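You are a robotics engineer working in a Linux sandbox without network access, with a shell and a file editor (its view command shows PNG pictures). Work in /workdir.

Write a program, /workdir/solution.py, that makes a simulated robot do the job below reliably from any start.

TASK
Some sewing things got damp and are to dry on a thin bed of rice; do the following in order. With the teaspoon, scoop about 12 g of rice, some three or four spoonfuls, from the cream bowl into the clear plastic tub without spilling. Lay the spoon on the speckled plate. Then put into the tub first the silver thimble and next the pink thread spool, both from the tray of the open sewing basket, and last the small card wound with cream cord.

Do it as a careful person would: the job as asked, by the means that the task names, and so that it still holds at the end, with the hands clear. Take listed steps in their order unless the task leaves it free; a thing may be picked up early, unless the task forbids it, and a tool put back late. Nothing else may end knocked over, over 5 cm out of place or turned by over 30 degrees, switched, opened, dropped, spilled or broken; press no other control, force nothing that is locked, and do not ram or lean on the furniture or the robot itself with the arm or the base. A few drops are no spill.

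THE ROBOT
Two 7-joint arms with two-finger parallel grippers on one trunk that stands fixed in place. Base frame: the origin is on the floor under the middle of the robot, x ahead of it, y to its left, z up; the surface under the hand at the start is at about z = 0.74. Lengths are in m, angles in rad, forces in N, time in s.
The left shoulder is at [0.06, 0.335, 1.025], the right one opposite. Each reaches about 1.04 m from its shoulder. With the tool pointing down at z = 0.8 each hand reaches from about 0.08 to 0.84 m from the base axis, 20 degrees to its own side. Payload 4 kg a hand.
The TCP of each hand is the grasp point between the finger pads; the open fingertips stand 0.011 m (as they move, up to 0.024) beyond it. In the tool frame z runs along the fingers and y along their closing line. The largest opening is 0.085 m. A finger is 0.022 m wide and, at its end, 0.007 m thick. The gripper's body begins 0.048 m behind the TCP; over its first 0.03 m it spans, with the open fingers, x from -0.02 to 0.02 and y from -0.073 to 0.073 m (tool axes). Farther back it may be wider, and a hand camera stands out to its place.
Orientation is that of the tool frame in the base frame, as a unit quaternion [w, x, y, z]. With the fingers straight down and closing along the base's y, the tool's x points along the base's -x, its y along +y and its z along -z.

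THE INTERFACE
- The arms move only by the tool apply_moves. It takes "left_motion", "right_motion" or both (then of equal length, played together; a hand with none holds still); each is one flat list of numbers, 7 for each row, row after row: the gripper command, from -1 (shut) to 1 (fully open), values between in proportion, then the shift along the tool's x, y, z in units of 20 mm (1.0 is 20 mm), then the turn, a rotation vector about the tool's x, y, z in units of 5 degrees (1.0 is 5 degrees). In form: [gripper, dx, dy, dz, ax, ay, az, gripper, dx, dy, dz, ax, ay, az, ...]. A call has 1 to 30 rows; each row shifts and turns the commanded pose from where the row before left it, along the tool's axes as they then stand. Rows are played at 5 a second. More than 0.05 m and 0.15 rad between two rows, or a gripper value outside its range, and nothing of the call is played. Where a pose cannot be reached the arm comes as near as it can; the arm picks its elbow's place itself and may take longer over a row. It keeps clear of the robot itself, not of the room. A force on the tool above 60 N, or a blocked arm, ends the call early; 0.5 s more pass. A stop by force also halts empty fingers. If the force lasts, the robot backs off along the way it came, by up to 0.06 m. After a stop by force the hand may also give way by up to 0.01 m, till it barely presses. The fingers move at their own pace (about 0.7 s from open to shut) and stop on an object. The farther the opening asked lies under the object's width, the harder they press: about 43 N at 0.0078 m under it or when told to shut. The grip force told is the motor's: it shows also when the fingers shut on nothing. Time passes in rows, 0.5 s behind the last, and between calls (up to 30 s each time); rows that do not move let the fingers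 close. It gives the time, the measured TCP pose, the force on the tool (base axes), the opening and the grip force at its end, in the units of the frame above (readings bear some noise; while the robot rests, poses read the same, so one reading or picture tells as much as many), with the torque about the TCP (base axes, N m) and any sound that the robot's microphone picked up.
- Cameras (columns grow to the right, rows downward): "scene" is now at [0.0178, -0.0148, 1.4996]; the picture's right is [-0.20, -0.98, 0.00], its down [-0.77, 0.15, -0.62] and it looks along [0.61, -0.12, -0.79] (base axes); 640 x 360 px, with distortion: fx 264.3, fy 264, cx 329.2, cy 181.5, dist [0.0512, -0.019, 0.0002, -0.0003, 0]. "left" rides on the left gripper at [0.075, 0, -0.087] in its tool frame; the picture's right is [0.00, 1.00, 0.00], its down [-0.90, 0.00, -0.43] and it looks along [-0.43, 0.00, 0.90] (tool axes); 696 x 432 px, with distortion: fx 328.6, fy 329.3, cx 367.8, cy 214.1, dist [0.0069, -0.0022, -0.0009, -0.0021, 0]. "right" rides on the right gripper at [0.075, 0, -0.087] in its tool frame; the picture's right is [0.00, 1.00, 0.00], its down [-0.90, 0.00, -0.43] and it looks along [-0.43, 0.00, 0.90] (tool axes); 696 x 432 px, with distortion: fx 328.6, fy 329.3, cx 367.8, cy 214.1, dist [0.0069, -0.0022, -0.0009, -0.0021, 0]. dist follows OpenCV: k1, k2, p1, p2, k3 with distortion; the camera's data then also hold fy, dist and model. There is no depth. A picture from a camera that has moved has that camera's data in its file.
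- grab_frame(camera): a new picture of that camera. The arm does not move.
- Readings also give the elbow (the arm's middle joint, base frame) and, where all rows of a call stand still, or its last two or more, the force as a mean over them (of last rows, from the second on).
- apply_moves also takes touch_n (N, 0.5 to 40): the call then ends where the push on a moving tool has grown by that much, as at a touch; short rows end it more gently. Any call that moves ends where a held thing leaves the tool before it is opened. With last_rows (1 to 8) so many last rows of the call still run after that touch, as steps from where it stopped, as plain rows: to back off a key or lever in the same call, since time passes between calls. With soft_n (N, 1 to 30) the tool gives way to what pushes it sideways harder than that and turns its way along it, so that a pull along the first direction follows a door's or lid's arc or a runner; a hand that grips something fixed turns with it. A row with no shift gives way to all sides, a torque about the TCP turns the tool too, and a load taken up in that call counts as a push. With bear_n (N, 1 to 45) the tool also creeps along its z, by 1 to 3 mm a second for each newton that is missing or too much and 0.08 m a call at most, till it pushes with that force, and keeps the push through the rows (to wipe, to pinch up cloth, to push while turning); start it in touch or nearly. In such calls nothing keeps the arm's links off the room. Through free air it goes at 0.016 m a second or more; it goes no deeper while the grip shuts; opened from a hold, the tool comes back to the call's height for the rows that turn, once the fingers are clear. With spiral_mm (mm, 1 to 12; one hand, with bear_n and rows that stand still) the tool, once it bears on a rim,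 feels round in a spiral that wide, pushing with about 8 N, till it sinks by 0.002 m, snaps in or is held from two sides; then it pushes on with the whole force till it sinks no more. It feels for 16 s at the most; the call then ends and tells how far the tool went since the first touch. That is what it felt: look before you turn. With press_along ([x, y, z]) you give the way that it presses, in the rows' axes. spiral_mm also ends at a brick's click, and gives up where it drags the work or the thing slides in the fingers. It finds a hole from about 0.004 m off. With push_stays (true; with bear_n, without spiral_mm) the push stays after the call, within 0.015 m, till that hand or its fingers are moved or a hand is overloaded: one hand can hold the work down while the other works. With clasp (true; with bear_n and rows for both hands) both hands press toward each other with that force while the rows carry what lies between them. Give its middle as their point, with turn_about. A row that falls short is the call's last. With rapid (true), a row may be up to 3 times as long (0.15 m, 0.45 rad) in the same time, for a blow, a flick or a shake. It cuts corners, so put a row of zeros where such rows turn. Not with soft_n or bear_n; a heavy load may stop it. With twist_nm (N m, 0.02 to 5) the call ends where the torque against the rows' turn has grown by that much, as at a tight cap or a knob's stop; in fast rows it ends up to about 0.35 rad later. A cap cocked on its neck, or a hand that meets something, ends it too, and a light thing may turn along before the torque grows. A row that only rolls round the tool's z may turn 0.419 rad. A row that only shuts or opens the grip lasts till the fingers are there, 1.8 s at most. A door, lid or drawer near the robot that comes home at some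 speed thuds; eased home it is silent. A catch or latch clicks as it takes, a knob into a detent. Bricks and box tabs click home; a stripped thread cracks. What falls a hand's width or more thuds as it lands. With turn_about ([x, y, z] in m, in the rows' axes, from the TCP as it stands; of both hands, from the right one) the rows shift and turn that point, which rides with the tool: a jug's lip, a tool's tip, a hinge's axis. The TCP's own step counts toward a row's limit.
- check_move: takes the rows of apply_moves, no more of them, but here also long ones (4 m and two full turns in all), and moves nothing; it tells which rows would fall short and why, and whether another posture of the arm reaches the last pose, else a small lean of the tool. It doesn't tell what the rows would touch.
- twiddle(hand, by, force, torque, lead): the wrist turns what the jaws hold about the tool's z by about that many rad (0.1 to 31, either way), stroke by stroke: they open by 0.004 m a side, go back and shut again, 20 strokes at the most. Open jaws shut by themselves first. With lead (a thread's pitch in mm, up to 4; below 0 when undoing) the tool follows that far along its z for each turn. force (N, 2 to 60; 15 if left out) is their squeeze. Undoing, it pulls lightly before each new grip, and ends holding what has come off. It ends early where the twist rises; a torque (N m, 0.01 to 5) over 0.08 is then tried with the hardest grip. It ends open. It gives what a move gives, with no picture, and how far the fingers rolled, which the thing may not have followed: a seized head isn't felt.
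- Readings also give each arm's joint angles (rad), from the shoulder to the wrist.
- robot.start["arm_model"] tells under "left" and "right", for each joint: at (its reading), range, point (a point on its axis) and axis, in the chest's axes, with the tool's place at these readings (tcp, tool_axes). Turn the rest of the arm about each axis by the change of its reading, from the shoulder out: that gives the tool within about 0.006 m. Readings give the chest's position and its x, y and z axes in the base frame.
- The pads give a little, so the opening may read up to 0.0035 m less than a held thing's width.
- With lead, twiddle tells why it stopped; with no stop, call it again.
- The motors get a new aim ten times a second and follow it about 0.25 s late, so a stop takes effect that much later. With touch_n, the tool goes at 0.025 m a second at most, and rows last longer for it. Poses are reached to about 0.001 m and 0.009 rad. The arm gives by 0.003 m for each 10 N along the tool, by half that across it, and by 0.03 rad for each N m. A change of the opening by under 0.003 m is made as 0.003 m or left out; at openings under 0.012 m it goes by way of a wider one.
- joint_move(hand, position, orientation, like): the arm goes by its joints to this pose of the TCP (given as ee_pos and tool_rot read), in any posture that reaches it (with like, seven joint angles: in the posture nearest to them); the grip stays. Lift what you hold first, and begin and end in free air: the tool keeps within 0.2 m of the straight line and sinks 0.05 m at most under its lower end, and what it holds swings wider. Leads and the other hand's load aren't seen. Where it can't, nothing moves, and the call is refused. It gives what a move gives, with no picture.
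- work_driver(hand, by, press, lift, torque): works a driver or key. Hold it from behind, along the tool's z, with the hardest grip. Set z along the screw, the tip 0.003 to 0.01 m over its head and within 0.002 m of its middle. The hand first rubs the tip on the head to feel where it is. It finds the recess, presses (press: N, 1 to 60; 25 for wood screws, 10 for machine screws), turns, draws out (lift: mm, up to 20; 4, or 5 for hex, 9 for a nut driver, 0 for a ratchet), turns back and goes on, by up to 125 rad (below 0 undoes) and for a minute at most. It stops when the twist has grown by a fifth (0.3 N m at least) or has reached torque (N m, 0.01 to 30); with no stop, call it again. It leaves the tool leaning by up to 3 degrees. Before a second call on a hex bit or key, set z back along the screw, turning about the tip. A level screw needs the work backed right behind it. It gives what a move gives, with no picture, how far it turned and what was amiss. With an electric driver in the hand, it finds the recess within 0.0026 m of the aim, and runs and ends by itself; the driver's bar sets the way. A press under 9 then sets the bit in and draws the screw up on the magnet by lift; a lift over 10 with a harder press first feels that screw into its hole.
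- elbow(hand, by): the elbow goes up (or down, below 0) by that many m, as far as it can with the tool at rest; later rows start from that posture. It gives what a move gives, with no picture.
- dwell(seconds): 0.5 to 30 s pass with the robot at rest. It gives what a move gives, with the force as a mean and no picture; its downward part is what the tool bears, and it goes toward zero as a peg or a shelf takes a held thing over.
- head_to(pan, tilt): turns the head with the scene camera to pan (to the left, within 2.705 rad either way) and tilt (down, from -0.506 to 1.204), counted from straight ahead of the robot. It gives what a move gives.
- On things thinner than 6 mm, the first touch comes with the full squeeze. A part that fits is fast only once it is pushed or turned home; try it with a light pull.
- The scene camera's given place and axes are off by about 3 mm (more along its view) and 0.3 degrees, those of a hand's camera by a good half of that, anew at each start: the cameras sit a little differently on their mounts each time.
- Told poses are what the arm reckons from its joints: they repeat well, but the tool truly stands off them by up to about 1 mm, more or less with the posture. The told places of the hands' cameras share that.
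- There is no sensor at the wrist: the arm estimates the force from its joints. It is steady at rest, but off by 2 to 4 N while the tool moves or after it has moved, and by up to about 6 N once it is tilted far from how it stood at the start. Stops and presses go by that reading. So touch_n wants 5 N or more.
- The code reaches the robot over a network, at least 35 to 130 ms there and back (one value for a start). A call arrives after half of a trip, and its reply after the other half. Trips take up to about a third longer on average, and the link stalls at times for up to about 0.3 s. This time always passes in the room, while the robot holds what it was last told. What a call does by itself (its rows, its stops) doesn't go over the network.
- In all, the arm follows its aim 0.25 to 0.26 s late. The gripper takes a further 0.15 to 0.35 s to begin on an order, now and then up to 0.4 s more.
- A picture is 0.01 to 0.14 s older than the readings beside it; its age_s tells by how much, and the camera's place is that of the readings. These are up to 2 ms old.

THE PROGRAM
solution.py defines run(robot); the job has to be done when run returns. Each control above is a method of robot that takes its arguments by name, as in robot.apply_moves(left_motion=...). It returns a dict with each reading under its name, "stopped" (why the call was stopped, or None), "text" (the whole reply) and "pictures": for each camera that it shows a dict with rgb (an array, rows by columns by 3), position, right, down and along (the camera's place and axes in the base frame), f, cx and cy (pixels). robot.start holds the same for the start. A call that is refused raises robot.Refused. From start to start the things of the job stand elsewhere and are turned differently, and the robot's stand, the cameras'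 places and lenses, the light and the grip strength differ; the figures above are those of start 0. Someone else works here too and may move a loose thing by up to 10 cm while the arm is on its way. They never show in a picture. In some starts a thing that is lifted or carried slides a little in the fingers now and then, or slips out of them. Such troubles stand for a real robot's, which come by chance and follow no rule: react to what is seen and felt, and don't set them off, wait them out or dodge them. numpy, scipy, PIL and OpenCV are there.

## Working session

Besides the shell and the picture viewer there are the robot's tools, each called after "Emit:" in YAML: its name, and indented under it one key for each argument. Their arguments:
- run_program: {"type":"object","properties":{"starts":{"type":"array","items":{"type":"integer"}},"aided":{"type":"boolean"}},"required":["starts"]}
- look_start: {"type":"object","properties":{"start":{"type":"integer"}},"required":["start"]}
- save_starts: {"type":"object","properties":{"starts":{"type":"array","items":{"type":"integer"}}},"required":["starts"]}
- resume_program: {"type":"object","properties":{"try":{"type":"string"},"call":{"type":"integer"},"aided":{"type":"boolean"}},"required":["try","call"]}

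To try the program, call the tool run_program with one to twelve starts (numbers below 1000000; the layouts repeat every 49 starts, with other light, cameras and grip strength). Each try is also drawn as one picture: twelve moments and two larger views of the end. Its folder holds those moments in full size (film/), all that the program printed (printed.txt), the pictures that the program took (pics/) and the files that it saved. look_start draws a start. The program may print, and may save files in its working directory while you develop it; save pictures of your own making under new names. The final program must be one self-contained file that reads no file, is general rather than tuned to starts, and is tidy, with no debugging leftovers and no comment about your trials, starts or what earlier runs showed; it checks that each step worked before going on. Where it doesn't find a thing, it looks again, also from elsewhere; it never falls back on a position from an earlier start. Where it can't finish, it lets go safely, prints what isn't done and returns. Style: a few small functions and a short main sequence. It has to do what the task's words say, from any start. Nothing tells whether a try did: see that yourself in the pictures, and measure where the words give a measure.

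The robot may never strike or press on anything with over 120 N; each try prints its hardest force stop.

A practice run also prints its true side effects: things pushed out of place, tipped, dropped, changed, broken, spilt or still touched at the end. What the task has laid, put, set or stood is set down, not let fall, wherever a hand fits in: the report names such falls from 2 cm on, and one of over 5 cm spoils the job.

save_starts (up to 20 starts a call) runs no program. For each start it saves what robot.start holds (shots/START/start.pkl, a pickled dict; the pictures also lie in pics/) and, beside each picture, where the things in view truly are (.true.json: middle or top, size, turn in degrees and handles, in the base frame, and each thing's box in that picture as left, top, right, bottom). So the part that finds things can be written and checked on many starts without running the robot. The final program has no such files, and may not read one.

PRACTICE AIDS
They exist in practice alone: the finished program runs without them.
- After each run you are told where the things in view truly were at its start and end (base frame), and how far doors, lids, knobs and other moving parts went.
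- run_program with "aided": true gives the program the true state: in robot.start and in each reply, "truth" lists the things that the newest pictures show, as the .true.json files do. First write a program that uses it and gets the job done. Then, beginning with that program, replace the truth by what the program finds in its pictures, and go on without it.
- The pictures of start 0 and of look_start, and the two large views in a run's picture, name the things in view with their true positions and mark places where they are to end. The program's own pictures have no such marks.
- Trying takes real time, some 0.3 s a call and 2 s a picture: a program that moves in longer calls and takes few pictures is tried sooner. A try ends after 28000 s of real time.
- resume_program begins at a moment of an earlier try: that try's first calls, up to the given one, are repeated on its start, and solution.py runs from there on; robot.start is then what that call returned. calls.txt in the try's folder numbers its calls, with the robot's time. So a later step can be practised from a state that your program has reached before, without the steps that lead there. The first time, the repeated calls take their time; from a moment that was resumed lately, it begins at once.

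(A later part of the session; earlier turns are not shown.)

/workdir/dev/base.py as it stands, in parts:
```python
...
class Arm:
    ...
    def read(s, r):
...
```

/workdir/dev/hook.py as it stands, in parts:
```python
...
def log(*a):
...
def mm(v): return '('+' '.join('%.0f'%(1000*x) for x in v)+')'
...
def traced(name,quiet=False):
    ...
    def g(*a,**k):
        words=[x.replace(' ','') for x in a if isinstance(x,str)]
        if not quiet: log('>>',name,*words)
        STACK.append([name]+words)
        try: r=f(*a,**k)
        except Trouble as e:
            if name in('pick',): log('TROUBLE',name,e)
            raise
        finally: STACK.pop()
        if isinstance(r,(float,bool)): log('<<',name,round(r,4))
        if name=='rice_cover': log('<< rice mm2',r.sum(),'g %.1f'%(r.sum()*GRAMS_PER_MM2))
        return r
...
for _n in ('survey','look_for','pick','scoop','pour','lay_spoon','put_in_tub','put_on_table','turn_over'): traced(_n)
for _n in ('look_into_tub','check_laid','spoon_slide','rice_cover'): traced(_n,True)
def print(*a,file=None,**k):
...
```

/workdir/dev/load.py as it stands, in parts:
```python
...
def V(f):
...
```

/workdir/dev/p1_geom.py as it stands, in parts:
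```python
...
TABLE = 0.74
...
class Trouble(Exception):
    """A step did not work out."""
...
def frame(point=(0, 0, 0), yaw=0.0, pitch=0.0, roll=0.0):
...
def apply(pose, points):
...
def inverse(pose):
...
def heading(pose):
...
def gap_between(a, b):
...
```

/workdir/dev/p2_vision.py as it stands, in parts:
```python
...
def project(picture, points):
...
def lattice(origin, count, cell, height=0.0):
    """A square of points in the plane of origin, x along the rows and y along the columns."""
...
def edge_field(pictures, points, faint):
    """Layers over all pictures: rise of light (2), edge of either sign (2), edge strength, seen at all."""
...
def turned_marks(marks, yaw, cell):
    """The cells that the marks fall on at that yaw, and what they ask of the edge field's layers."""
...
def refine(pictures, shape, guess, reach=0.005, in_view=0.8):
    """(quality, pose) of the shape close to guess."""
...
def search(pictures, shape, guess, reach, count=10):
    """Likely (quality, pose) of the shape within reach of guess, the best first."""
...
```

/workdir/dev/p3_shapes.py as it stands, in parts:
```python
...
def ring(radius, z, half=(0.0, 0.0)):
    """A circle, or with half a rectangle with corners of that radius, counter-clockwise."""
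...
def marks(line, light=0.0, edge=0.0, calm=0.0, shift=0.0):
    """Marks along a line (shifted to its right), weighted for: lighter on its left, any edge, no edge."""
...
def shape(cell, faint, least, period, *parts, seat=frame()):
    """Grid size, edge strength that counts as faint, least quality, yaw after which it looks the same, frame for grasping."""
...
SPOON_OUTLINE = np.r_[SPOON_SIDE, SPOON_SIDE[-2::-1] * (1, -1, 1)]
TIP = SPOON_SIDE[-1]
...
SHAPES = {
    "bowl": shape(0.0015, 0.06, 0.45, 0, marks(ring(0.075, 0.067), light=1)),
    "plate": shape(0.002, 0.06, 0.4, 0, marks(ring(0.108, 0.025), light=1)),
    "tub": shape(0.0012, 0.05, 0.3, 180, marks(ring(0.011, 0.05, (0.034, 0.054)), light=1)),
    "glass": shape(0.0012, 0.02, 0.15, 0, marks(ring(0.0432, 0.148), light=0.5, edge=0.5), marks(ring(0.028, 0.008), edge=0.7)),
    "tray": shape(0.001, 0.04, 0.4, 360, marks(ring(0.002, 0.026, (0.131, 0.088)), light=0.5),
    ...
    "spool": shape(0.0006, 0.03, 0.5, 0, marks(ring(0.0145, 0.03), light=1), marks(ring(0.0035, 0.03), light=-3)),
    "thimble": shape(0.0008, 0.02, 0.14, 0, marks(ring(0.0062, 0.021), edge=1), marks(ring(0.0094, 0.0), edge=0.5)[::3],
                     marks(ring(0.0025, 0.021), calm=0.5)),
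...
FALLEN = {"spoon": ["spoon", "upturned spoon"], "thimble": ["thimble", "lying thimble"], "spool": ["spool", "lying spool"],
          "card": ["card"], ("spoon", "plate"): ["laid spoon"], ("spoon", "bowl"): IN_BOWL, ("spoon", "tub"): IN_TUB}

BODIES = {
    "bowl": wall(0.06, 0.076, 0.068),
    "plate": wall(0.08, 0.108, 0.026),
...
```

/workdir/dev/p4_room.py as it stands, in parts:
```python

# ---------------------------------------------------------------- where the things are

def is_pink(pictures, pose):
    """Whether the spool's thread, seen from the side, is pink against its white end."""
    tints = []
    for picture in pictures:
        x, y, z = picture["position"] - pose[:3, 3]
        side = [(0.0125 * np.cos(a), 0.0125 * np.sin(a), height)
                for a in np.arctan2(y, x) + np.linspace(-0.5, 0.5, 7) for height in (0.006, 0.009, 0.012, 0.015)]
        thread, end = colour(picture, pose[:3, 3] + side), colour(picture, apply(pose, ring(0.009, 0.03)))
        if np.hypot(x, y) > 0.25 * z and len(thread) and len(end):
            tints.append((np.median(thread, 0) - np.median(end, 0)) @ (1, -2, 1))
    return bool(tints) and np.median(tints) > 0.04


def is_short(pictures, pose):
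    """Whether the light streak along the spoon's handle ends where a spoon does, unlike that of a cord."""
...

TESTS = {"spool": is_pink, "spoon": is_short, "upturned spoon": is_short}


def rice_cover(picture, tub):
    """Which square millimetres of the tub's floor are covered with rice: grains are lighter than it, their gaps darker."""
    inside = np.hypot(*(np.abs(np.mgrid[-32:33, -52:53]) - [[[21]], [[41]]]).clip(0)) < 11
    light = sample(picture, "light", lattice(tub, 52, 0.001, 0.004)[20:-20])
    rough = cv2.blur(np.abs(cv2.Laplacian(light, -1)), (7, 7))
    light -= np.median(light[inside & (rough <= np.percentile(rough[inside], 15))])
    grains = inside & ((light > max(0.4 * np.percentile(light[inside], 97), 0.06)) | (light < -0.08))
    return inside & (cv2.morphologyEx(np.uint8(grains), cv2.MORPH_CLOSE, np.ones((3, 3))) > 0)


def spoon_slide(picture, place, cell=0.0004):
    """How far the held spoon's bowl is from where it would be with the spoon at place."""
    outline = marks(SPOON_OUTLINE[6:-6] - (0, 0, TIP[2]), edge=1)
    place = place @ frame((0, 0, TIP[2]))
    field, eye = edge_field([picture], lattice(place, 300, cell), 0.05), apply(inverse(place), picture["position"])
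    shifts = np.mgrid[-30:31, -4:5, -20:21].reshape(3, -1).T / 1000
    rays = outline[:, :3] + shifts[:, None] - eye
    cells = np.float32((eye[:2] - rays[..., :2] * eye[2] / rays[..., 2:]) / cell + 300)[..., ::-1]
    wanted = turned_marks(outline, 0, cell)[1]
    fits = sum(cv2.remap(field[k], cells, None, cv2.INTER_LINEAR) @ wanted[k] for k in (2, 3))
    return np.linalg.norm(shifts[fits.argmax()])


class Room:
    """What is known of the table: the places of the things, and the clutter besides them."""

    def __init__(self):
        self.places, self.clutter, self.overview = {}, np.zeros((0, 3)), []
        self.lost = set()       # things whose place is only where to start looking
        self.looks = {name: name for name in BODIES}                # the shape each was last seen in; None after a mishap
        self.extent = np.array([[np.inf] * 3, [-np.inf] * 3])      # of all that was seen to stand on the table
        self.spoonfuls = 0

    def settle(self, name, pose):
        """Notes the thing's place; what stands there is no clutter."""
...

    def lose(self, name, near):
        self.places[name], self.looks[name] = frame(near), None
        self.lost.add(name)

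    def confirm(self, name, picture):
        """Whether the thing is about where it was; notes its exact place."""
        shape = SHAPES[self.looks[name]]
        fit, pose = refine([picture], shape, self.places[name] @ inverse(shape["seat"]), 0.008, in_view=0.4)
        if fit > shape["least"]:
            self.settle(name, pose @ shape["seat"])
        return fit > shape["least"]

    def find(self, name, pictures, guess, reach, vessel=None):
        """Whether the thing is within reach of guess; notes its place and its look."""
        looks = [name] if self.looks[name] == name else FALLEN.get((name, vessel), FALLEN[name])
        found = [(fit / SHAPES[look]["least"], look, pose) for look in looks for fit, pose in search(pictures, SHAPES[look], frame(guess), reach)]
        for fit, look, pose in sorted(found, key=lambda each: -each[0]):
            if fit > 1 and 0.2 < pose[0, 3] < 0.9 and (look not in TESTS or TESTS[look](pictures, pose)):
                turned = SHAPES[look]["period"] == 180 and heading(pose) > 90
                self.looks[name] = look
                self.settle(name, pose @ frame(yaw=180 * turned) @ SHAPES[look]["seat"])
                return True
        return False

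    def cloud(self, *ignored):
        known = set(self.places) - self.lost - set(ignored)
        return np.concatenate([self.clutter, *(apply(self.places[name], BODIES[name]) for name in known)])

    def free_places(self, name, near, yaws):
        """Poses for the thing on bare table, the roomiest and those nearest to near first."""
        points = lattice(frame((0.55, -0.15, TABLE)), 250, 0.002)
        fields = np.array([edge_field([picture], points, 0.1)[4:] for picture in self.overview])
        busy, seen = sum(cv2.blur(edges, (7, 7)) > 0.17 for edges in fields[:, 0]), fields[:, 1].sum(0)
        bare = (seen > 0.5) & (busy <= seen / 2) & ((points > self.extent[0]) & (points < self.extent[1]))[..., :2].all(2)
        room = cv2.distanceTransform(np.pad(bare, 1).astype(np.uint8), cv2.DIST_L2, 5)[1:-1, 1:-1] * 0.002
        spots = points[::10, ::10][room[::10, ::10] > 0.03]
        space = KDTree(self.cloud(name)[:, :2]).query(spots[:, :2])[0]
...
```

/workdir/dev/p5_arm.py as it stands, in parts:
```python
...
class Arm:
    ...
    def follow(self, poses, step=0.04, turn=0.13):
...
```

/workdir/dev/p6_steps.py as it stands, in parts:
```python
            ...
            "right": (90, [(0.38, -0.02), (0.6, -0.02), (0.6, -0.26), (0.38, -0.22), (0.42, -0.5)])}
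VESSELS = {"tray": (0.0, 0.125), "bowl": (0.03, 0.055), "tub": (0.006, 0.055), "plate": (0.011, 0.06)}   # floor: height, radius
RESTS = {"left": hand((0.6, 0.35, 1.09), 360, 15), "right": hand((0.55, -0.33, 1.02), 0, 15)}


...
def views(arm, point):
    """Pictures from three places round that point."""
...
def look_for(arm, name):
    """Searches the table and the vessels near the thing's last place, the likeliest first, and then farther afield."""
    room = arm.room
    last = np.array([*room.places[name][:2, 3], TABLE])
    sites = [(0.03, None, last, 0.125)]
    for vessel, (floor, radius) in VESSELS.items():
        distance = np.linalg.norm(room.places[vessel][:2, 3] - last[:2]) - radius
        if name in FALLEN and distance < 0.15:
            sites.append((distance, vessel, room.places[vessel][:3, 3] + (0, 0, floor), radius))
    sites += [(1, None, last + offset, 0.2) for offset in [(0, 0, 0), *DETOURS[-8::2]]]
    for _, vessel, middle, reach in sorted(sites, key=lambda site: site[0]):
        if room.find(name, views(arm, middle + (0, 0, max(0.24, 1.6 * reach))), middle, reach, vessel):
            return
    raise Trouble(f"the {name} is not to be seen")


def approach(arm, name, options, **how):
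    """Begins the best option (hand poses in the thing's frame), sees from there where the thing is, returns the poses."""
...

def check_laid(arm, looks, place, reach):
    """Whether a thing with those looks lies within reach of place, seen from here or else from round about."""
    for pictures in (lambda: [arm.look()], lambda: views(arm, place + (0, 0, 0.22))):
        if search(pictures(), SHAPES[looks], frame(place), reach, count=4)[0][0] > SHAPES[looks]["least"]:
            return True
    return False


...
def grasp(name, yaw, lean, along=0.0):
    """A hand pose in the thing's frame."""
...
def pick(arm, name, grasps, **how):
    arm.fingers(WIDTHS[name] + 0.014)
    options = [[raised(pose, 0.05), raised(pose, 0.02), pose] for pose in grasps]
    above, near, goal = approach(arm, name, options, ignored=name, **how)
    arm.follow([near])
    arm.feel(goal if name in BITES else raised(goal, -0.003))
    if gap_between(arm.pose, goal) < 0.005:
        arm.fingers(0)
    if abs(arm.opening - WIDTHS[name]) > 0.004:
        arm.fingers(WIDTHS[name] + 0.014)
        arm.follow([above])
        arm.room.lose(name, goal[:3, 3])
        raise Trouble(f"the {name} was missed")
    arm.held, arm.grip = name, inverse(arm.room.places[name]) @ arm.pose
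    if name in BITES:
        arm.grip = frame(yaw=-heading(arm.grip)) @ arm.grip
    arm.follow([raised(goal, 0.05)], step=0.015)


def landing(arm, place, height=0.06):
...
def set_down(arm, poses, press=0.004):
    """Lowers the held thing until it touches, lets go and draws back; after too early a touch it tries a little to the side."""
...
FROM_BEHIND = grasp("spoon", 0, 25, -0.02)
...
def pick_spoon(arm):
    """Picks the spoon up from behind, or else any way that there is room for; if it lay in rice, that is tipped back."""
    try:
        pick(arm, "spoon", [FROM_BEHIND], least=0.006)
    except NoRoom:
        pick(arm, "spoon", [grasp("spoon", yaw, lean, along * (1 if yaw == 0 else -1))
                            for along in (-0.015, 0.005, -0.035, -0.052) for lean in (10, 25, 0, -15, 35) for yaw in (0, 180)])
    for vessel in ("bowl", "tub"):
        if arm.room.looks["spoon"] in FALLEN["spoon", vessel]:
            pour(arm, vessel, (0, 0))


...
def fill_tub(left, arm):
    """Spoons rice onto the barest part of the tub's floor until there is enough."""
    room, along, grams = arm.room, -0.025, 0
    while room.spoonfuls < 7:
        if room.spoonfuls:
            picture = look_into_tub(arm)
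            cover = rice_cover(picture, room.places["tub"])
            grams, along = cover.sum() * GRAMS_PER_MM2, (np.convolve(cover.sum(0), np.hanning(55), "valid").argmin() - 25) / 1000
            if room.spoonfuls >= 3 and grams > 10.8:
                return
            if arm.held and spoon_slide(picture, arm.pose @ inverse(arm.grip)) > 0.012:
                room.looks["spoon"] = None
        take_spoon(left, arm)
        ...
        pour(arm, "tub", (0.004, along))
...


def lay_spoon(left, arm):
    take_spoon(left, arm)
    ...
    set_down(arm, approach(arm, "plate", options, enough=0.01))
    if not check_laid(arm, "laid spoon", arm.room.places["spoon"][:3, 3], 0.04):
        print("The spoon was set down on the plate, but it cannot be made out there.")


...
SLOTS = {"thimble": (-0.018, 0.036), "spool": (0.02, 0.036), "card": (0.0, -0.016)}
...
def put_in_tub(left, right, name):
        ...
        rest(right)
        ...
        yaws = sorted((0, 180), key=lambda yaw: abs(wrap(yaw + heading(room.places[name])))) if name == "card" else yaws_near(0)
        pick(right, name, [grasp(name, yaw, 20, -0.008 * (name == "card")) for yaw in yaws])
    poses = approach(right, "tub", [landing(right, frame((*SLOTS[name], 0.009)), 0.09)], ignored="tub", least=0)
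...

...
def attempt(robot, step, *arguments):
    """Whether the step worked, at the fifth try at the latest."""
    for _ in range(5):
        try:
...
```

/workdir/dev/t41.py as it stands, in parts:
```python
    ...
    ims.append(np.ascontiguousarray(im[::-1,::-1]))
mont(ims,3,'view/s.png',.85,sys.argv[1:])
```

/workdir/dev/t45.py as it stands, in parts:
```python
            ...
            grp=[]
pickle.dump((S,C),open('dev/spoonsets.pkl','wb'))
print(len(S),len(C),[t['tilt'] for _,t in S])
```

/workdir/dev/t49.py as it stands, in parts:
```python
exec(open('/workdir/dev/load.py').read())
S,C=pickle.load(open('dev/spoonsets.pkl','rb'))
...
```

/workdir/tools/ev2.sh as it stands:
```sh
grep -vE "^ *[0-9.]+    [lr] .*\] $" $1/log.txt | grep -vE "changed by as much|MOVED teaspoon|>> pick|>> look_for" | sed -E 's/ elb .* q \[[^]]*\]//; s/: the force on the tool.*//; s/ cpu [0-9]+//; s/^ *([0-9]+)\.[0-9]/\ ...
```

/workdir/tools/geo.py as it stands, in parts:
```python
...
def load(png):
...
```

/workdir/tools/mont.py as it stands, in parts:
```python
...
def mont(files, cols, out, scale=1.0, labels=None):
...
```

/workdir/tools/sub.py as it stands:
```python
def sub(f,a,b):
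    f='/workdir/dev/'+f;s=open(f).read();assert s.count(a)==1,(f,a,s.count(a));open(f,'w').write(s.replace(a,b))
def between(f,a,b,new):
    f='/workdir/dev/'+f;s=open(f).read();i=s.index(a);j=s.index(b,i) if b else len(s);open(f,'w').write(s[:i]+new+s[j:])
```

```bash
cd /workdir && cat > dev/t50.py <<'E'
exec(open('/workdir/dev/load.py').read())
G=[]
for run in sorted(glob.glob('runs/0*')):
    fs=sorted(glob.glob(run+'/v*.pkl'),key=lambda f:int(os.path.basename(f)[1:].split('_')[0]));grp=[]
    for f in fs:
        tag=os.path.basename(f)[:-4].split('_',1)[1]
        if not(tag.endswith('thimble') and not tag.startswith('put_in')): grp=[];continue
        d=pickle.load(open(f,'rb'))
        t=next((t for t in d['truth'] or [] if t['name']=='thimble'),None) or (d.get('known') or {}).get('thimble')
        if not t or d.get('held'): grp=[];continue
        c=np.array(t['centre']);where='tray' if c[2]>.8 else 'tub' if c[1]<-.05 and c[0]>.66 else 'table'
        if tag.startswith(('pick','check')):
            grp=[];G.append(([f],t,where,tag.split('_')[0]));continue
        grp.append(f)
        if len(grp)==3: G.append((grp,t,where,'views'));grp=[]
pickle.dump(G,open('dev/thimsets.pkl','wb'))
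import collections;print(collections.Counter((w,k,t['tilt']>45) for _,t,w,k in G))
def crop(p,c,size=110,r=.024):
    uv=project(p,np.array([c]))[0];rad=r*p['f']/((c-p['position'])@p['along']);s=size/2/rad
    return cv2.warpAffine(p['rgb'][...,::-1].astype(np.uint8),np.float32([[s,0,size/2-uv[0]*s],[0,s,size/2-uv[1]*s]]),(size,size),flags=cv2.INTER_CUBIC)
ims=[];lab=[]
for w,k,n in (('tray','views',36),('tray','pick',24),('table','pick',24)):
    L=[]
    for fs,t,where,kind in G[::-1]:
        if (where,kind)==(w,k) and t['tilt']<45:
            P=[V(f) for f in fs];q=refine(P,SHAPES['thimble'],frame(np.array(t['centre'])-(0,0,.0105)),.005,.4)[0]
            if q: L.append((q,P,t))
    L.sort(key=lambda x:x[0]);print(w,k,np.round([x[0] for x in L],2).tolist())
    m=0
    for q,P,t in L:
        for p in P:
            if m<n: ims.append(crop(p,np.array(t['centre'])));lab.append('%s %.2f'%(p['file'][5:17].replace('_start','_'),q));m+=1
mont(ims,12,'view/s.png',1,lab)
E
OMP_NUM_THREADS=1 python dev/t50.py
```

```text
Counter({('tub', 'check', False): 58, ('tray', 'views', False): 52, ('tray', 'pick', False): 51, ('table', 'pick', False): 42, ('table', 'views', False): 20, ('table', 'views', True): 9, ('tub', 'views', True): 1, ('tub', 'views', False): 1})
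tray views [0.14, 0.16, 0.18, 0.19, 0.2, 0.2, 0.2, 0.21, 0.21, 0.22, 0.22, 0.22, 0.22, 0.23, 0.23, 0.23, 0.23, 0.23, 0.23, 0.23, 0.23, 0.23, 0.24, 0.24, 0.24, 0.24, 0.24, 0.24, 0.24, 0.25, 0.25, 0.25, 0.25, 0.25, 0.25, 0.25, 0.26, 0.26, 0.26, 0.26, 0.27, 0.27, 0.27, 0.27, 0.27, 0.29, 0.29, 0.29, 0.3, 0.33, 0.33, 0.39]
tray pick [0.02, 0.03, 0.04, 0.04, 0.06, 0.07, 0.09, 0.1, 0.1, 0.11, 0.11, 0.12, 0.12, 0.12, 0.13, 0.13, 0.14, 0.14, 0.15, 0.15, 0.15, 0.15, 0.15, 0.15, 0.15, 0.15, 0.16, 0.16, 0.16, 0.17, 0.17, 0.17, 0.18, 0.18, 0.18, 0.18, 0.19, 0.2, 0.2, 0.21, 0.22, 0.22, 0.23, 0.25, 0.25, 0.26, 0.3, 0.31, 0.35, 0.37, 0.42]
table pick [0.34, 0.37, 0.38, 0.4, 0.41, 0.43, 0.44, 0.44, 0.44, 0.53, 0.56, 0.56, 0.56, 0.59, 0.59, 0.6, 0.63, 0.65, 0.65, 0.65, 0.68, 0.69, 0.69, 0.7, 0.7, 0.7, 0.7, 0.71, 0.71, 0.72, 0.72, 0.73, 0.74, 0.76, 0.78, 0.79, 0.82, 0.83, 0.83, 0.84, 0.86, 0.87]
```

View /workdir/view/s.png

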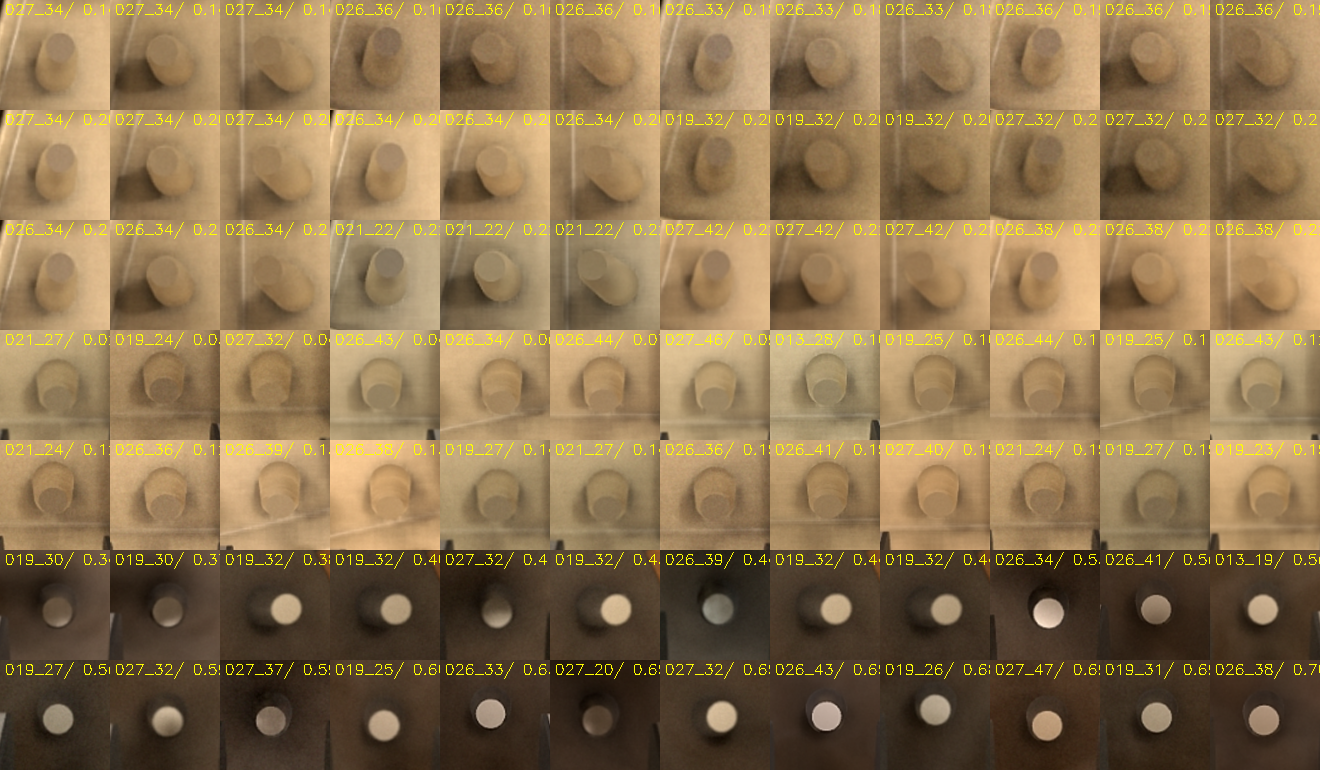

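```bash
cd /workdir && cat > dev/t51.py <<'E'
exec(open('/workdir/dev/load.py').read())
G=pickle.load(open('dev/thimsets.pkl','rb'))
top=lambda e,l=0:marks(ring(0.0062, 0.021), edge=e,light=l)
VAR={
 'now':(SHAPES['thimble'],None),
 'signed':(shape(.0008,.02,.14,0,top(1),marks(ring(0.0094, 0.0), light=1)[::2],marks(ring(0.0025, 0.021), calm=0.5)),None),
 'signed1':(shape(.001,.02,.14,0,top(1),marks(ring(0.0094, 0.0), light=1)[::2],marks(ring(0.0025, 0.021), calm=0.5)),None),
 'red':(SHAPES['thimble'],(1,0,0)),
 'mix':(SHAPES['thimble'],(.6,.4,0)),
 'chroma':(SHAPES['thimble'],'c'),
}
def lit(P,w):
    if w is None: return P
    if w=='c': return [dict(p,light=cv2.GaussianBlur(2.5*np.log(p['rgb'][...,0]+15)-1.5*np.log(p['rgb'][...,2]+15),(0,0),.7)) for p in P]
    return [dict(p,light=np.log(p['rgb']@np.float32(w)+15)) for p in P]
if __name__=='__main__':
  R={}
  for fs,t,where,kind in G[int(sys.argv[1])::2]:
    if where!='tray' or t['tilt']>45: continue
    P0=[V(f) for f in fs];T=frame(np.array(t['centre'])-(0,0,.0105));tray=pickle.load(open(fs[0],'rb'))['places']['tray']
    for k,(sh,w) in VAR.items():
        P=lit(P0,w)
        if kind=='pick':
            q,p=refine(P,sh,T,.008,.4);R.setdefault((k,'pick'),[]).append((q,gap_between(p,T)))
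        else:
            c=search(P,sh,frame(tray[:3,3]),.125);ok=[gap_between(p,T)<.005 for q,p in c]
            R.setdefault((k,'views'),[]).append((max([q for (q,p),o in zip(c,ok) if o]+[0]),max(q for (q,p),o in zip(c,ok) if not o and gap_between(p,T)>.012)))
  pickle.dump(R,open('/tmp/r%s.pkl'%sys.argv[1],'wb'))
E
cat > dev/t51b.py <<'E'
import pickle,numpy as np
A,B=[pickle.load(open('/tmp/r%d.pkl'%i,'rb')) for i in (0,1)]
for k in A:
    x=np.array(A[k]+B.get(k,[]))
    if k[1]=='pick': print(k,'q',np.percentile(x[:,0],[0,10,25,50]).round(2),'err mm',(1000*np.percentile(x[:,1],[50,90,95,100])).round(1))
    else: print(k,'true',np.sort(x[:,0])[:6].round(2),'false',np.sort(x[:,1])[::-1][:6].round(2),'margin',np.sort(x[:,0]-x[:,1])[:4].round(2))
E
export OMP_NUM_THREADS=1; time (python dev/t51.py 0 & python dev/t51.py 1; wait); python dev/t51b.py
```

```text
('now', 'views') true [0.14 0.15 0.17 0.2  0.2  0.2 ] false [0.18 0.09 0.08 0.08 0.07 0.06] margin [0.04 0.08 0.11 0.12]
('signed', 'views') true [0. 0. 0. 0. 0. 0.] false [0.34 0.33 0.25 0.24 0.23 0.23] margin [-0.34 -0.33 -0.25 -0.24]
('signed1', 'views') true [0. 0. 0. 0. 0. 0.] false [0.31 0.24 0.23 0.22 0.21 0.19] margin [-0.31 -0.24 -0.23 -0.22]
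('red', 'views') true [0.13 0.13 0.15 0.15 0.15 0.16] false [0.08 0.08 0.07 0.07 0.07 0.07] margin [0.08 0.1  0.11 0.11]
('mix', 'views') true [0.14 0.15 0.16 0.16 0.17 0.17] false [0.08 0.08 0.07 0.07 0.07 0.07] margin [0.09 0.09 0.11 0.11]
('chroma', 'views') true [0.17 0.19 0.21 0.22 0.23 0.23] false [0.22 0.21 0.19 0.11 0.1  0.1 ] margin [-0.04  0.12  0.15  0.16]
('now', 'pick') q [0.02 0.07 0.12 0.15] err mm [1.8 2.5 2.7 4. ]
('signed', 'pick') q [0.   0.05 0.09 0.14] err mm [2.5 3.6 3.8 5.4]
('signed1', 'pick') q [-0.08  0.01  0.05  0.1 ] err mm [2.2 3.6 3.8 5.4]
('red', 'pick') q [0.06 0.12 0.15 0.19] err mm [1.8 2.5 2.7 4. ]
('mix', 'pick') q [0.05 0.12 0.14 0.19] err mm [1.8 2.5 2.7 4. ]
('chroma', 'pick') q [0.08 0.12 0.14 0.17] err mm [1.8 2.9 3.  4. ]
real	0m19.065s
user	0m29.725s
sys	0m0.385s
```

```bash
cd /workdir && awk '$1>=345' runs/027_start47/log.txt | sed -E 's/ elb .* q \[[^]]*\]//; s/: the force on.*//' | cut -c1-120 | head -42; echo; sh tools/ev2.sh runs/027_start48 130 | sed -n '9,24p'; awk '$1>=72 && $1<=82' runs/027_start48/log.txt | sed -E 's/ elb .* q \[[^]]*\]//; s/: the force on.*//' | cut -c1-120
```

```text
 346.9    r (523 -34 827) yaw -168 gap 0.074 
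 348.3    r (497 -23 821) yaw -148 gap 0.074 
 348.3 CONFIRM card True 0.68 (-0 1) 1
 349.3    r (500 -21 791) yaw -150 gap 0.074 
 351.1    r (499 -21 770) yaw -150 gap 0.074 
 352.9    r (499 -21 770) yaw -150 gap 0.06 
 354.3    r (500 -21 820) yaw -150 gap 0.06 
 360.9    r (740 -166 866) yaw 20 gap 0.06 
 362.2    r (752 -194 869) yaw -0 gap 0.06 
 362.2 INHAND 49 card off (1 -1 0) tilt 1 vs 0
 362.2 CONFIRM tub True 0.73 (-9 1) -0
 363.9    r (747 -189 808) yaw -0 gap 0.06 
 365.0    r (747 -188 808) yaw -0 gap 0.06 ['stopped in row 3 (right hand)
 365.8    r (747 -191 808) yaw 0 gap 0.06 
 366.9    r (747 -192 808) yaw 0 gap 0.06 ['stopped in row 3 (right hand)
 367.6    r (743 -192 808) yaw -0 gap 0.06 
 368.8    r (743 -192 808) yaw -0 gap 0.06 ['stopped in row 3 (right hand)
 369.6    r (749 -187 808) yaw -0 gap 0.06 
 370.8    r (749 -187 808) yaw 0 gap 0.06 ['stopped in row 3 (right hand)
 371.5    r (747 -187 808) yaw -0 gap 0.06 
 372.7    r (748 -186 808) yaw -0 gap 0.06 ['stopped in row 3 (right hand)
 373.4    r (745 -186 808) yaw 0 gap 0.06 
 374.6    r (746 -187 807) yaw -0 gap 0.06 ['stopped in row 3 (right hand)
 376.1    r (745 -190 870) yaw 0 gap 0.06 
 376.1 PRINT Trouble: something is in the way of the card.
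 376.1 >> put_in_tub card
 377.3    r (746 -189 869) yaw -0 gap 0.06 
 377.3 INHAND 50 card off (-0 -1 0) tilt 2 vs 0
 377.3 CONFIRM tub True 0.88 (-1 1) 2
 379.0    r (752 -189 804) yaw 0 gap 0.06 
 380.9    r (752 -189 779) yaw -0 gap 0.06 
 382.0    r (752 -188 780) yaw -0 gap 0.0668 
 383.2    r (753 -189 809) yaw 0 gap 0.0668 
 384.1    r (751 -189 868) yaw -0 gap 0.0668 
 384.1 MOVED card of piping cord (760 -190 854) -> (765 -191 763) yaw 179.0 tilt 4
 384.1 << check_laid 1
 387.2    r (550 -330 1021) yaw 0 gap 0.0668 
 387.2 END

74 CONFIRM spoon True 0.36 (-3 3) -2
81 TROUBLE pick the spoon was missed
81 PRINT Trouble: the spoon was missed.
87 FIND spoon True 0.39 upturned spoon (-2 2 6) y-22/-26.0 tilt 0
96 CONFIRM spoon True 0.32 upturned spoon (2 1 6) y-25/-26.0 tilt 0
101 >> turn_over
122 PRINT Trouble: the spoon did not change hands.
122 >> put_on_table
148 FIND spoon True 0.37 (-2 2) -1
156 CONFIRM spoon True 0.54 (-1 2) -1
161 >> scoop
164 INHAND 27 spoon off (2 1 -1) tilt 3 vs 0
164 CONFIRM bowl True 0.97 (-2 2)
179 >> pour tub
183 INHAND 28 spoon off (2 -0 0) tilt 3 vs 0
183 CONFIRM tub True 0.79 (-1 2) -0
  74.3    r (357 14 818) yaw -24 gap 0.0216 
  74.3 CONFIRM spoon True 0.36 (-3 3) -2
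  75.7    r (358 15 786) yaw -26 gap 0.0216 
  77.7    r (358 15 766) yaw -25 gap 0.0216 ['stopped in row 6 (right hand)
  79.1    r (358 15 766) yaw -25 gap 0.0 
  80.4    r (358 15 766) yaw -25 gap 0.022 
  81.4    r (358 16 817) yaw -26 gap 0.022 
  81.4 TROUBLE pick the spoon was missed
  81.4 PRINT Trouble: the spoon was missed.
  81.4 >> pick spoon
```

```bash
cd /workdir && OMP_NUM_THREADS=1 python dev/t45.py >/dev/null && cat > dev/t52.py <<'E'
exec(open('/workdir/dev/load.py').read())
S,C=pickle.load(open('dev/spoonsets.pkl','rb'))
def bowl_shift(pictures, place, cell=0.0004,faint=.05,part=np.s_[6:-6]):
    outline = marks(SPOON_OUTLINE[part] - (0, 0, TIP[2]), edge=1)
    place = place @ frame((0, 0, TIP[2]))
    shifts = np.mgrid[-8:9, -6:7, -20:11].reshape(3, -1).T / 1000*(1,.7,1)
    wanted = turned_marks(outline, 0, cell)[1];fits=0
    for picture in pictures:
        field, eye = edge_field([picture], lattice(place, 300, cell), faint), apply(inverse(place), picture["position"])
        rays = outline[:, :3] + shifts[:, None] - eye
        cells = np.float32((eye[:2] - rays[..., :2] * eye[2] / rays[..., 2:]) / cell + 300)[..., ::-1]
        fits = fits+sum(cv2.remap(field[k], cells, None, cv2.INTER_LINEAR) @ wanted[k] for k in (2, 3))
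    return shifts[fits.argmax()]
for name,D in (('triples',S),('confirm',[([f],t) for f,t in C[::2]]+[([f],t) for f,t in C[1::2] if t['tilt']>90])):
  for kw in (dict(),dict(faint=.02),dict(cell=.0006,faint=.1)):
    R={0:[],1:[]}
    for fs,t in D:
        P=[V(f) for f in fs];T=frame((*t['centre'][:2],TABLE),t['yaw'])
        if refine(P,SHAPES['spoon'],T,.005,.8 if len(P)>1 else .4)[0]==0: continue
        R[int(t['tilt']>90)].append(round(1000*bowl_shift(P,T,**kw)[2]))
    print(name,kw,'up',sorted(R[0])[:14],'..',max(R[0]),'down',sorted(R[1])[::-1][:12],'..',min(R[1]))
E
OMP_NUM_THREADS=1 python dev/t52.py
```

```text
triples {} up [-4, -4, -3, -3, -3, -1, -1, 0, 0, 0, 0, 0, 0, 0] .. 4 down [-6, -6, -7, -7, -7, -8, -8, -8, -8, -8, -8, -8] .. -15
triples {'faint': 0.02} up [-4, -4, -4, -4, -3, -3, -1, -1, -1, -1, 0, 0, 0, 0] .. 4 down [-6, -7, -7, -7, -7, -7, -7, -7, -8, -8, -8, -8] .. -11
triples {'cell': 0.0006, 'faint': 0.1} up [-5, -4, -4, -3, -2, -2, -1, -1, -1, 0, 0, 0, 0, 0] .. 4 down [-6, -7, -7, -7, -8, -8, -8, -8, -9, -9, -9, -10] .. -18
confirm {} up [-17, -14, -9, -8, -7, -6, -6, -3, -3, -2, -2, -2, -1, -1] .. 6 down [-5, -6, -6, -6, -7, -7, -7, -7, -7, -7, -8, -8] .. -20
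confirm {'faint': 0.02} up [-17, -14, -9, -7, -6, -6, -3, -3, -3, -2, -2, -1, -1, -1] .. 7 down [-4, -5, -6, -6, -6, -6, -6, -6, -7, -7, -7, -7] .. -20
confirm {'cell': 0.0006, 'faint': 0.1} up [-12, -11, -10, -10, -9, -9, -8, -8, -7, -7, -6, -6, -6, -6] .. 6 down [-6, -6, -7, -7, -7, -7, -15, -15, -16, -16, -17, -17] .. -20
```

```bash
cd /workdir && python - <<'E'
exec(open('/workdir/tools/sub.py').read())
between('p4_room.py','def spoon_slide(','class Room','')
sub('p4_room.py','''TESTS = {"spool": is_pink, "spoon": is_short, "upturned spoon": is_short}
''','''def bowl_shift(pictures, place, cell=0.0004):
    """From where the spoon's bowl would be with the spoon at place, to where it is."""
    outline = marks(SPOON_OUTLINE[6:-6] - (0, 0, TIP[2]), edge=1)
    place, wanted, fits = place @ frame((0, 0, TIP[2])), turned_marks(outline, 0, cell)[1], 0
    shifts = np.mgrid[-30:31, -4:5, -20:21].reshape(3, -1).T / 1000
    for picture in pictures:
        field, eye = edge_field([picture], lattice(place, 300, cell), 0.05), apply(inverse(place), picture["position"])
        rays = outline[:, :3] + shifts[:, None] - eye
        cells = np.float32((eye[:2] - rays[..., :2] * eye[2] / rays[..., 2:]) / cell + 300)[..., ::-1]
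        fits += sum(cv2.remap(field[k], cells, None, cv2.INTER_LINEAR) @ wanted[k] for k in (2, 3))
    return shifts[fits.argmax()]


def holds_up(look, pictures, pose):
    """Tells a thing from others of much the same outline."""
    if look in FALLEN["spoon"]:
        return is_short(pictures, pose) and (bowl_shift(pictures, pose)[2] > -0.0055) == (look == "spoon")
    return look != "spool" or is_pink(pictures, pose)
''')
E
cat > dev/t53.py <<'E'
exec(open('/workdir/dev/load.py').read())
S,C=pickle.load(open('dev/spoonsets.pkl','rb'))
K=pickle.load(open('dev/cand0.pkl','rb'))+pickle.load(open('dev/cand1.pkl','rb'))
z=[];zf=[]
for fs,pt,fl in K:
    P=[V(f) for f in fs];z.append(round(1000*bowl_shift(P,pt)[2]))
print('survey',sorted(z))
R={0:[],1:[]}
for fs,t in S:
    P=[V(f) for f in fs];T=frame((*t['centre'][:2],TABLE),t['yaw'])
    r=[refine(P,SHAPES[n],T) for n in FALLEN['spoon']]
    if r[0][0]==0: continue
    R[int(t['tilt']>90)].append([round(1000*bowl_shift(P,p)[2]) for q,p in r])
for k in R: print(k,sorted(R[k],reverse=k==1)[:14])
E
OMP_NUM_THREADS=1 python dev/t53.py
cat > dev/t54.py <<'E'
exec(open('/workdir/dev/load.py').read())
G=pickle.load(open('dev/thimsets.pkl','rb'))
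for fs,t,where,kind in G:
    if kind!='views' or where=='tray' and '027_start34' not in fs[0]: continue
    P=[V(f) for f in fs];T=frame((*t['centre'][:2],TABLE));c=np.mean([p['position'] for p in P],0);g=frame((c[0],c[1],TABLE));out=[]
    for n in FALLEN['thimble']:
        r=search(P,SHAPES[n],g,.16);ok=[gap_between(p,T)<.008 for q,p in r]
        out.append('%.2f/%.2f'%(max([q for (q,p),o in zip(r,ok) if o]+[0]),max([q for (q,p),o in zip(r,ok) if not o and gap_between(p,T)>.015]+[0])))
    print(fs[0][5:17],where,t['tilt'],*out,end=' | ')
E
OMP_NUM_THREADS=1 python dev/t54.py
```

```text
survey [-5, -3, -3, -3, -2, -2, -1, -1, -1, -1, -1, -1, -1, -1, 0, 0, 0, 0, 0, 0, 0, 1, 1, 1, 1, 1, 1, 1, 1, 1, 1, 2, 2, 2, 2, 2, 3, 3, 3, 3, 3]
0 [[-8, 4], [-7, -8], [-5, -2], [-4, -5], [-4, -4], [-3, -5], [-3, -4], [-3, -2], [-3, 2], [-1, -3], [-1, -2], [-1, -2], [-1, -1], [-1, 0]]
1 [[-4, -14], [-5, -10], [-5, -10], [-6, -11], [-7, -7], [-7, -7], [-7, -7], [-7, -7], [-7, -9], [-7, -10], [-8, -8], [-8, -10], [-8, -13], [-9, -8]]
012_start1/v table 0 0.15/0.06 0.10/0.20 | 012_start17/ table 0 0.42/0.05 0.00/0.16 | 019_start30/ table 0 0.50/0.06 0.00/0.30 | 019_start30/ table 0 0.62/0.10 0.00/0.36 | 019_start32/ table 0 0.36/0.02 0.25/0.12 | 019_start32/ table 0 0.42/0.03 0.05/0.18 | 019_start32/ table 0 0.37/0.00 0.26/0.23 | 019_start32/ table 0 0.43/0.01 0.11/0.19 | 019_start32/ table 0 0.40/0.00 0.26/0.17 | 019_start32/ table 0 0.44/0.03 0.05/0.22 | 019_start32/ table 0 0.33/0.02 0.22/0.19 | 019_start32/ table 0 0.41/0.02 0.14/0.20 | 019_start32/ table 0 0.39/0.02 0.26/0.14 | 019_start32/ table 0 0.44/0.01 0.08/0.21 | 021_start22/ table 95 0.03/0.05 0.64/0.13 | 021_start22/ tub 95 0.00/0.05 0.28/0.19 | 021_start22/ table 0 0.49/0.01 0.17/0.15 | 021_start22/ table 95 0.00/0.02 0.43/0.18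 | 021_start22/ table 95 0.00/0.00 0.35/0.18 | 021_start22/ table 0 0.00/0.09 0.00/0.16 | 021_start24/ table 95 0.00/0.09 0.26/0.16 | 021_start24/ table 95 0.00/0.02 0.34/0.15 | 021_start24/ table 95 0.00/0.07 0.25/0.17 | 021_start27/ table 95 0.00/0.01 0.64/0.13 | 021_start27/ table 95 0.00/0.03 0.36/0.13 | 021_start27/ tub 0 0.42/0.01 0.42/0.09 | 021_start27/ table 0 0.30/0.00 0.07/0.19 | 021_start27/ table 0 0.51/0.07 0.05/0.16 | 021_start27/ table 95 0.00/0.00 0.56/0.17 | 027_start32/ table 0 0.45/0.00 0.04/0.16 | 027_start32/ table 0 0.72/0.00 0.01/0.13 | 027_start34/ tray 0 0.00/0.08 0.00/0.14 | 027_start34/ tray 0 0.00/0.10 0.00/0.22 | 
```

```bash
cd /workdir && python - <<'E'
exec(open('/workdir/tools/sub.py').read())
between('p4_room.py','def holds_up(','def rice_cover','''def holds_up(look, pictures, pose):
    """Tells a thing from others of much the same outline."""
    if look in FALLEN["spoon"]:
        return is_short(pictures, pose) and (look == "spoon" or bowl_shift(pictures, pose)[2] < -0.0055)
    return look != "spool" or is_pink(pictures, pose)


def sureness(look, fit, pose):
    """Over 1 if the fit is good enough. The thimble mirrors a pale vessel, so it is fainter there than on the table."""
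    return fit / SHAPES[look]["least"] * (2 if look == "thimble" and pose[2, 3] > TABLE + 0.003 else 1)


''')
sub('p3_shapes.py','"thimble": shape(0.0008, 0.02, 0.14,','"thimble": shape(0.0008, 0.02, 0.21,')
between('p4_room.py','    def lose(','    def cloud(','''    def lose(self, name, near):
        self.places[name], self.looks[name] = frame(near), None
        self.lost.add(name)

    def doubt(self, name):
        """The thing could not be taken where it seemed to be."""
        self.doubts.append(self.places[name])
        self.lose(name, self.places[name][:3, 3])

    def possible(self, pose, vessel):
        """Whether a thing can be there: on the table, not under a vessel, and not where grasps have failed twice."""
        under = [np.linalg.norm((self.places[other] - pose)[:2, 3]) < VESSELS[other][1] for other in set(VESSELS) & set(self.places)]
        return 0.2 < pose[0, 3] < 0.9 and (vessel or not any(under)) and sum(gap_between(pose, old) < 0.012 for old in self.doubts) < 2

    def confirm(self, name, picture):
        """Whether the thing is about where it was; notes its exact place."""
        shape = SHAPES[self.looks[name]]
        fit, pose = refine([picture], shape, self.places[name] @ inverse(shape["seat"]), 0.008, in_view=0.4)
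        sure = sureness(self.looks[name], fit, pose) > 1
        if sure:
            self.settle(name, pose @ shape["seat"])
        return sure

    def find(self, name, pictures, guess, reach, vessel=None):
        """Whether the thing is within reach of guess; notes its place and its look."""
        looks = [name] if self.looks[name] == name else FALLEN.get((name, vessel), FALLEN[name])
        found = [(sureness(look, fit, pose), look, pose) for look in looks for fit, pose in search(pictures, SHAPES[look], frame(guess), reach)]
        for sure, look, pose in sorted(found, key=lambda each: -each[0]):
            place = pose @ frame(yaw=180 * (SHAPES[look]["period"] == 180 and heading(pose) > 90)) @ SHAPES[look]["seat"]
            if sure > 1 and self.possible(place, vessel or name in VESSELS) and holds_up(look, pictures, pose):
                self.looks[name] = look
                self.settle(name, place)
                return True
        return False

''')
sub('p4_room.py','''        self.spoonfuls = 0
''','''        self.doubts, self.spoonfuls = [], 0
''')
sub('p6_steps.py','''VESSELS = {"tray": (0.0, 0.125), "bowl": (0.03, 0.055), "tub": (0.006, 0.055), "plate": (0.011, 0.06)}   # floor: height, radius
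''','')
sub('p3_shapes.py','''
BODIES = {''','''
VESSELS = {"tray": (0.0, 0.125), "bowl": (0.03, 0.055), "tub": (0.006, 0.055), "plate": (0.011, 0.06)}   # floor: height, radius
BODIES = {''')
sub('p6_steps.py','''            return
    raise Trouble(f"the {name} is not to be seen")''','''            return
    room.doubts = []
    raise Trouble(f"the {name} is not to be seen")''')
between('p6_steps.py','def check_laid(','# ------','''def check_laid(arm, name, look, vessel):
    """Makes sure that the thing is in the vessel, seen from here or from round about, or at least not beside it."""
    room, place = arm.room, arm.room.places[name][:3, 3]
    for get_pictures in (lambda: [arm.look()], lambda: views(arm, place + (0, 0, 0.22))):
        pictures = get_pictures()
        if sureness(look, *search(pictures, SHAPES[look], frame(place), 0.03, count=4)[0]) > 1:
            return
    room.looks[name] = name
    if room.find(name, pictures, (*place[:2], TABLE), 0.15):
        raise Trouble(f"the {name} is beside the {vessel}")
    print(f"The {name} was set down, but it cannot be made out in the {vessel}.")


''')
between('p6_steps.py','    above, near, goal = approach(arm, name, options, ignored=name','    arm.follow([near])','''    try:
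        above, near, goal = approach(arm, name, options, ignored=name, **how)
    except NoRoom:
        arm.room.doubt(name)
        raise
''')
sub('p6_steps.py','arm.room.lose(name, goal[:3, 3])','arm.room.doubt(name)')
between('p6_steps.py','''    try:
        pick(arm, "spoon", [FROM_BEHIND]''','    for vessel in ("bowl", "tub")','''    others = [grasp("spoon", yaw, lean, along * (1 if yaw == 0 else -1))
              for along in (-0.015, 0.005, -0.035, -0.052) for lean in (10, 25, 0, -15, 35) for yaw in (0, 180)]
    pick(arm, "spoon", [FROM_BEHIND, *others], enough=0.009)
''')
sub('p6_steps.py','''spoon_slide(picture, arm.pose @ inverse(arm.grip)) > 0.012''','''np.linalg.norm(bowl_shift([picture], arm.pose @ inverse(arm.grip))) > 0.012''')
between('p6_steps.py','    if not check_laid(arm, "laid spoon"','# ------','''    check_laid(arm, "spoon", "laid spoon", "plate")


''')
between('p6_steps.py','        pick(right, name, [grasp(name, yaw, 20','# ------','''        pick(right, name, [grasp(name, yaw, 25, -0.008 * (name == "card")) for yaw in yaws])
    poses = landing(right, frame((*SLOTS[name], 0.009)), 0.07)
    _, *poses = approach(right, "tub", [[frame((-0.08, 0, 0.04)) @ poses[0], *poses]], ignored="tub", least=0)
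    right.follow(poses[:1])
    set_down(right, poses, press=0)
    check_laid(right, name, room.looks[name] or name, "tub")


''')
sub('p6_steps.py','''at the fifth try at the latest."""
    for _ in range(5):''','''at the sixth try at the latest."""
    for _ in range(6):''')
sub('hook.py',"for _n in ('look_into_tub','check_laid','spoon_slide','rice_cover'): traced(_n,True)","for _n in ('look_into_tub','check_laid','bowl_shift','rice_cover'): traced(_n,True)")
sub('hook.py',"        if name=='rice_cover'","        if name=='bowl_shift': log('<< spoon_slide',mm(r),np.linalg.norm(r).round(4))\n        if name=='rice_cover'")
E
grep -n "looks\[" dev/p6_steps.py; grep -n "def landing" -A2 dev/p6_steps.py
```

```text
106:    room.looks[name] = name
164:    if arm.room.looks[arm.held] != arm.held:
192:        giver.room.looks[name] = None
220:        if arm.room.looks["spoon"] in FALLEN["spoon", vessel]:
229:        left.grip, left.room.looks["spoon"] = inverse(UPTURNED) @ left.grip, None
239:        if from_behind and right.room.looks["spoon"] == "spoon":
241:        if left.held or from_behind and right.room.looks["spoon"] == "upturned spoon":
296:                room.looks["spoon"] = None
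335:    check_laid(right, name, room.looks[name] or name, "tub")
147:def landing(arm, place, height=0.06):
148-    return [raised(place @ arm.grip, rise) for rise in (height, 0.025, 0)]
149-
```

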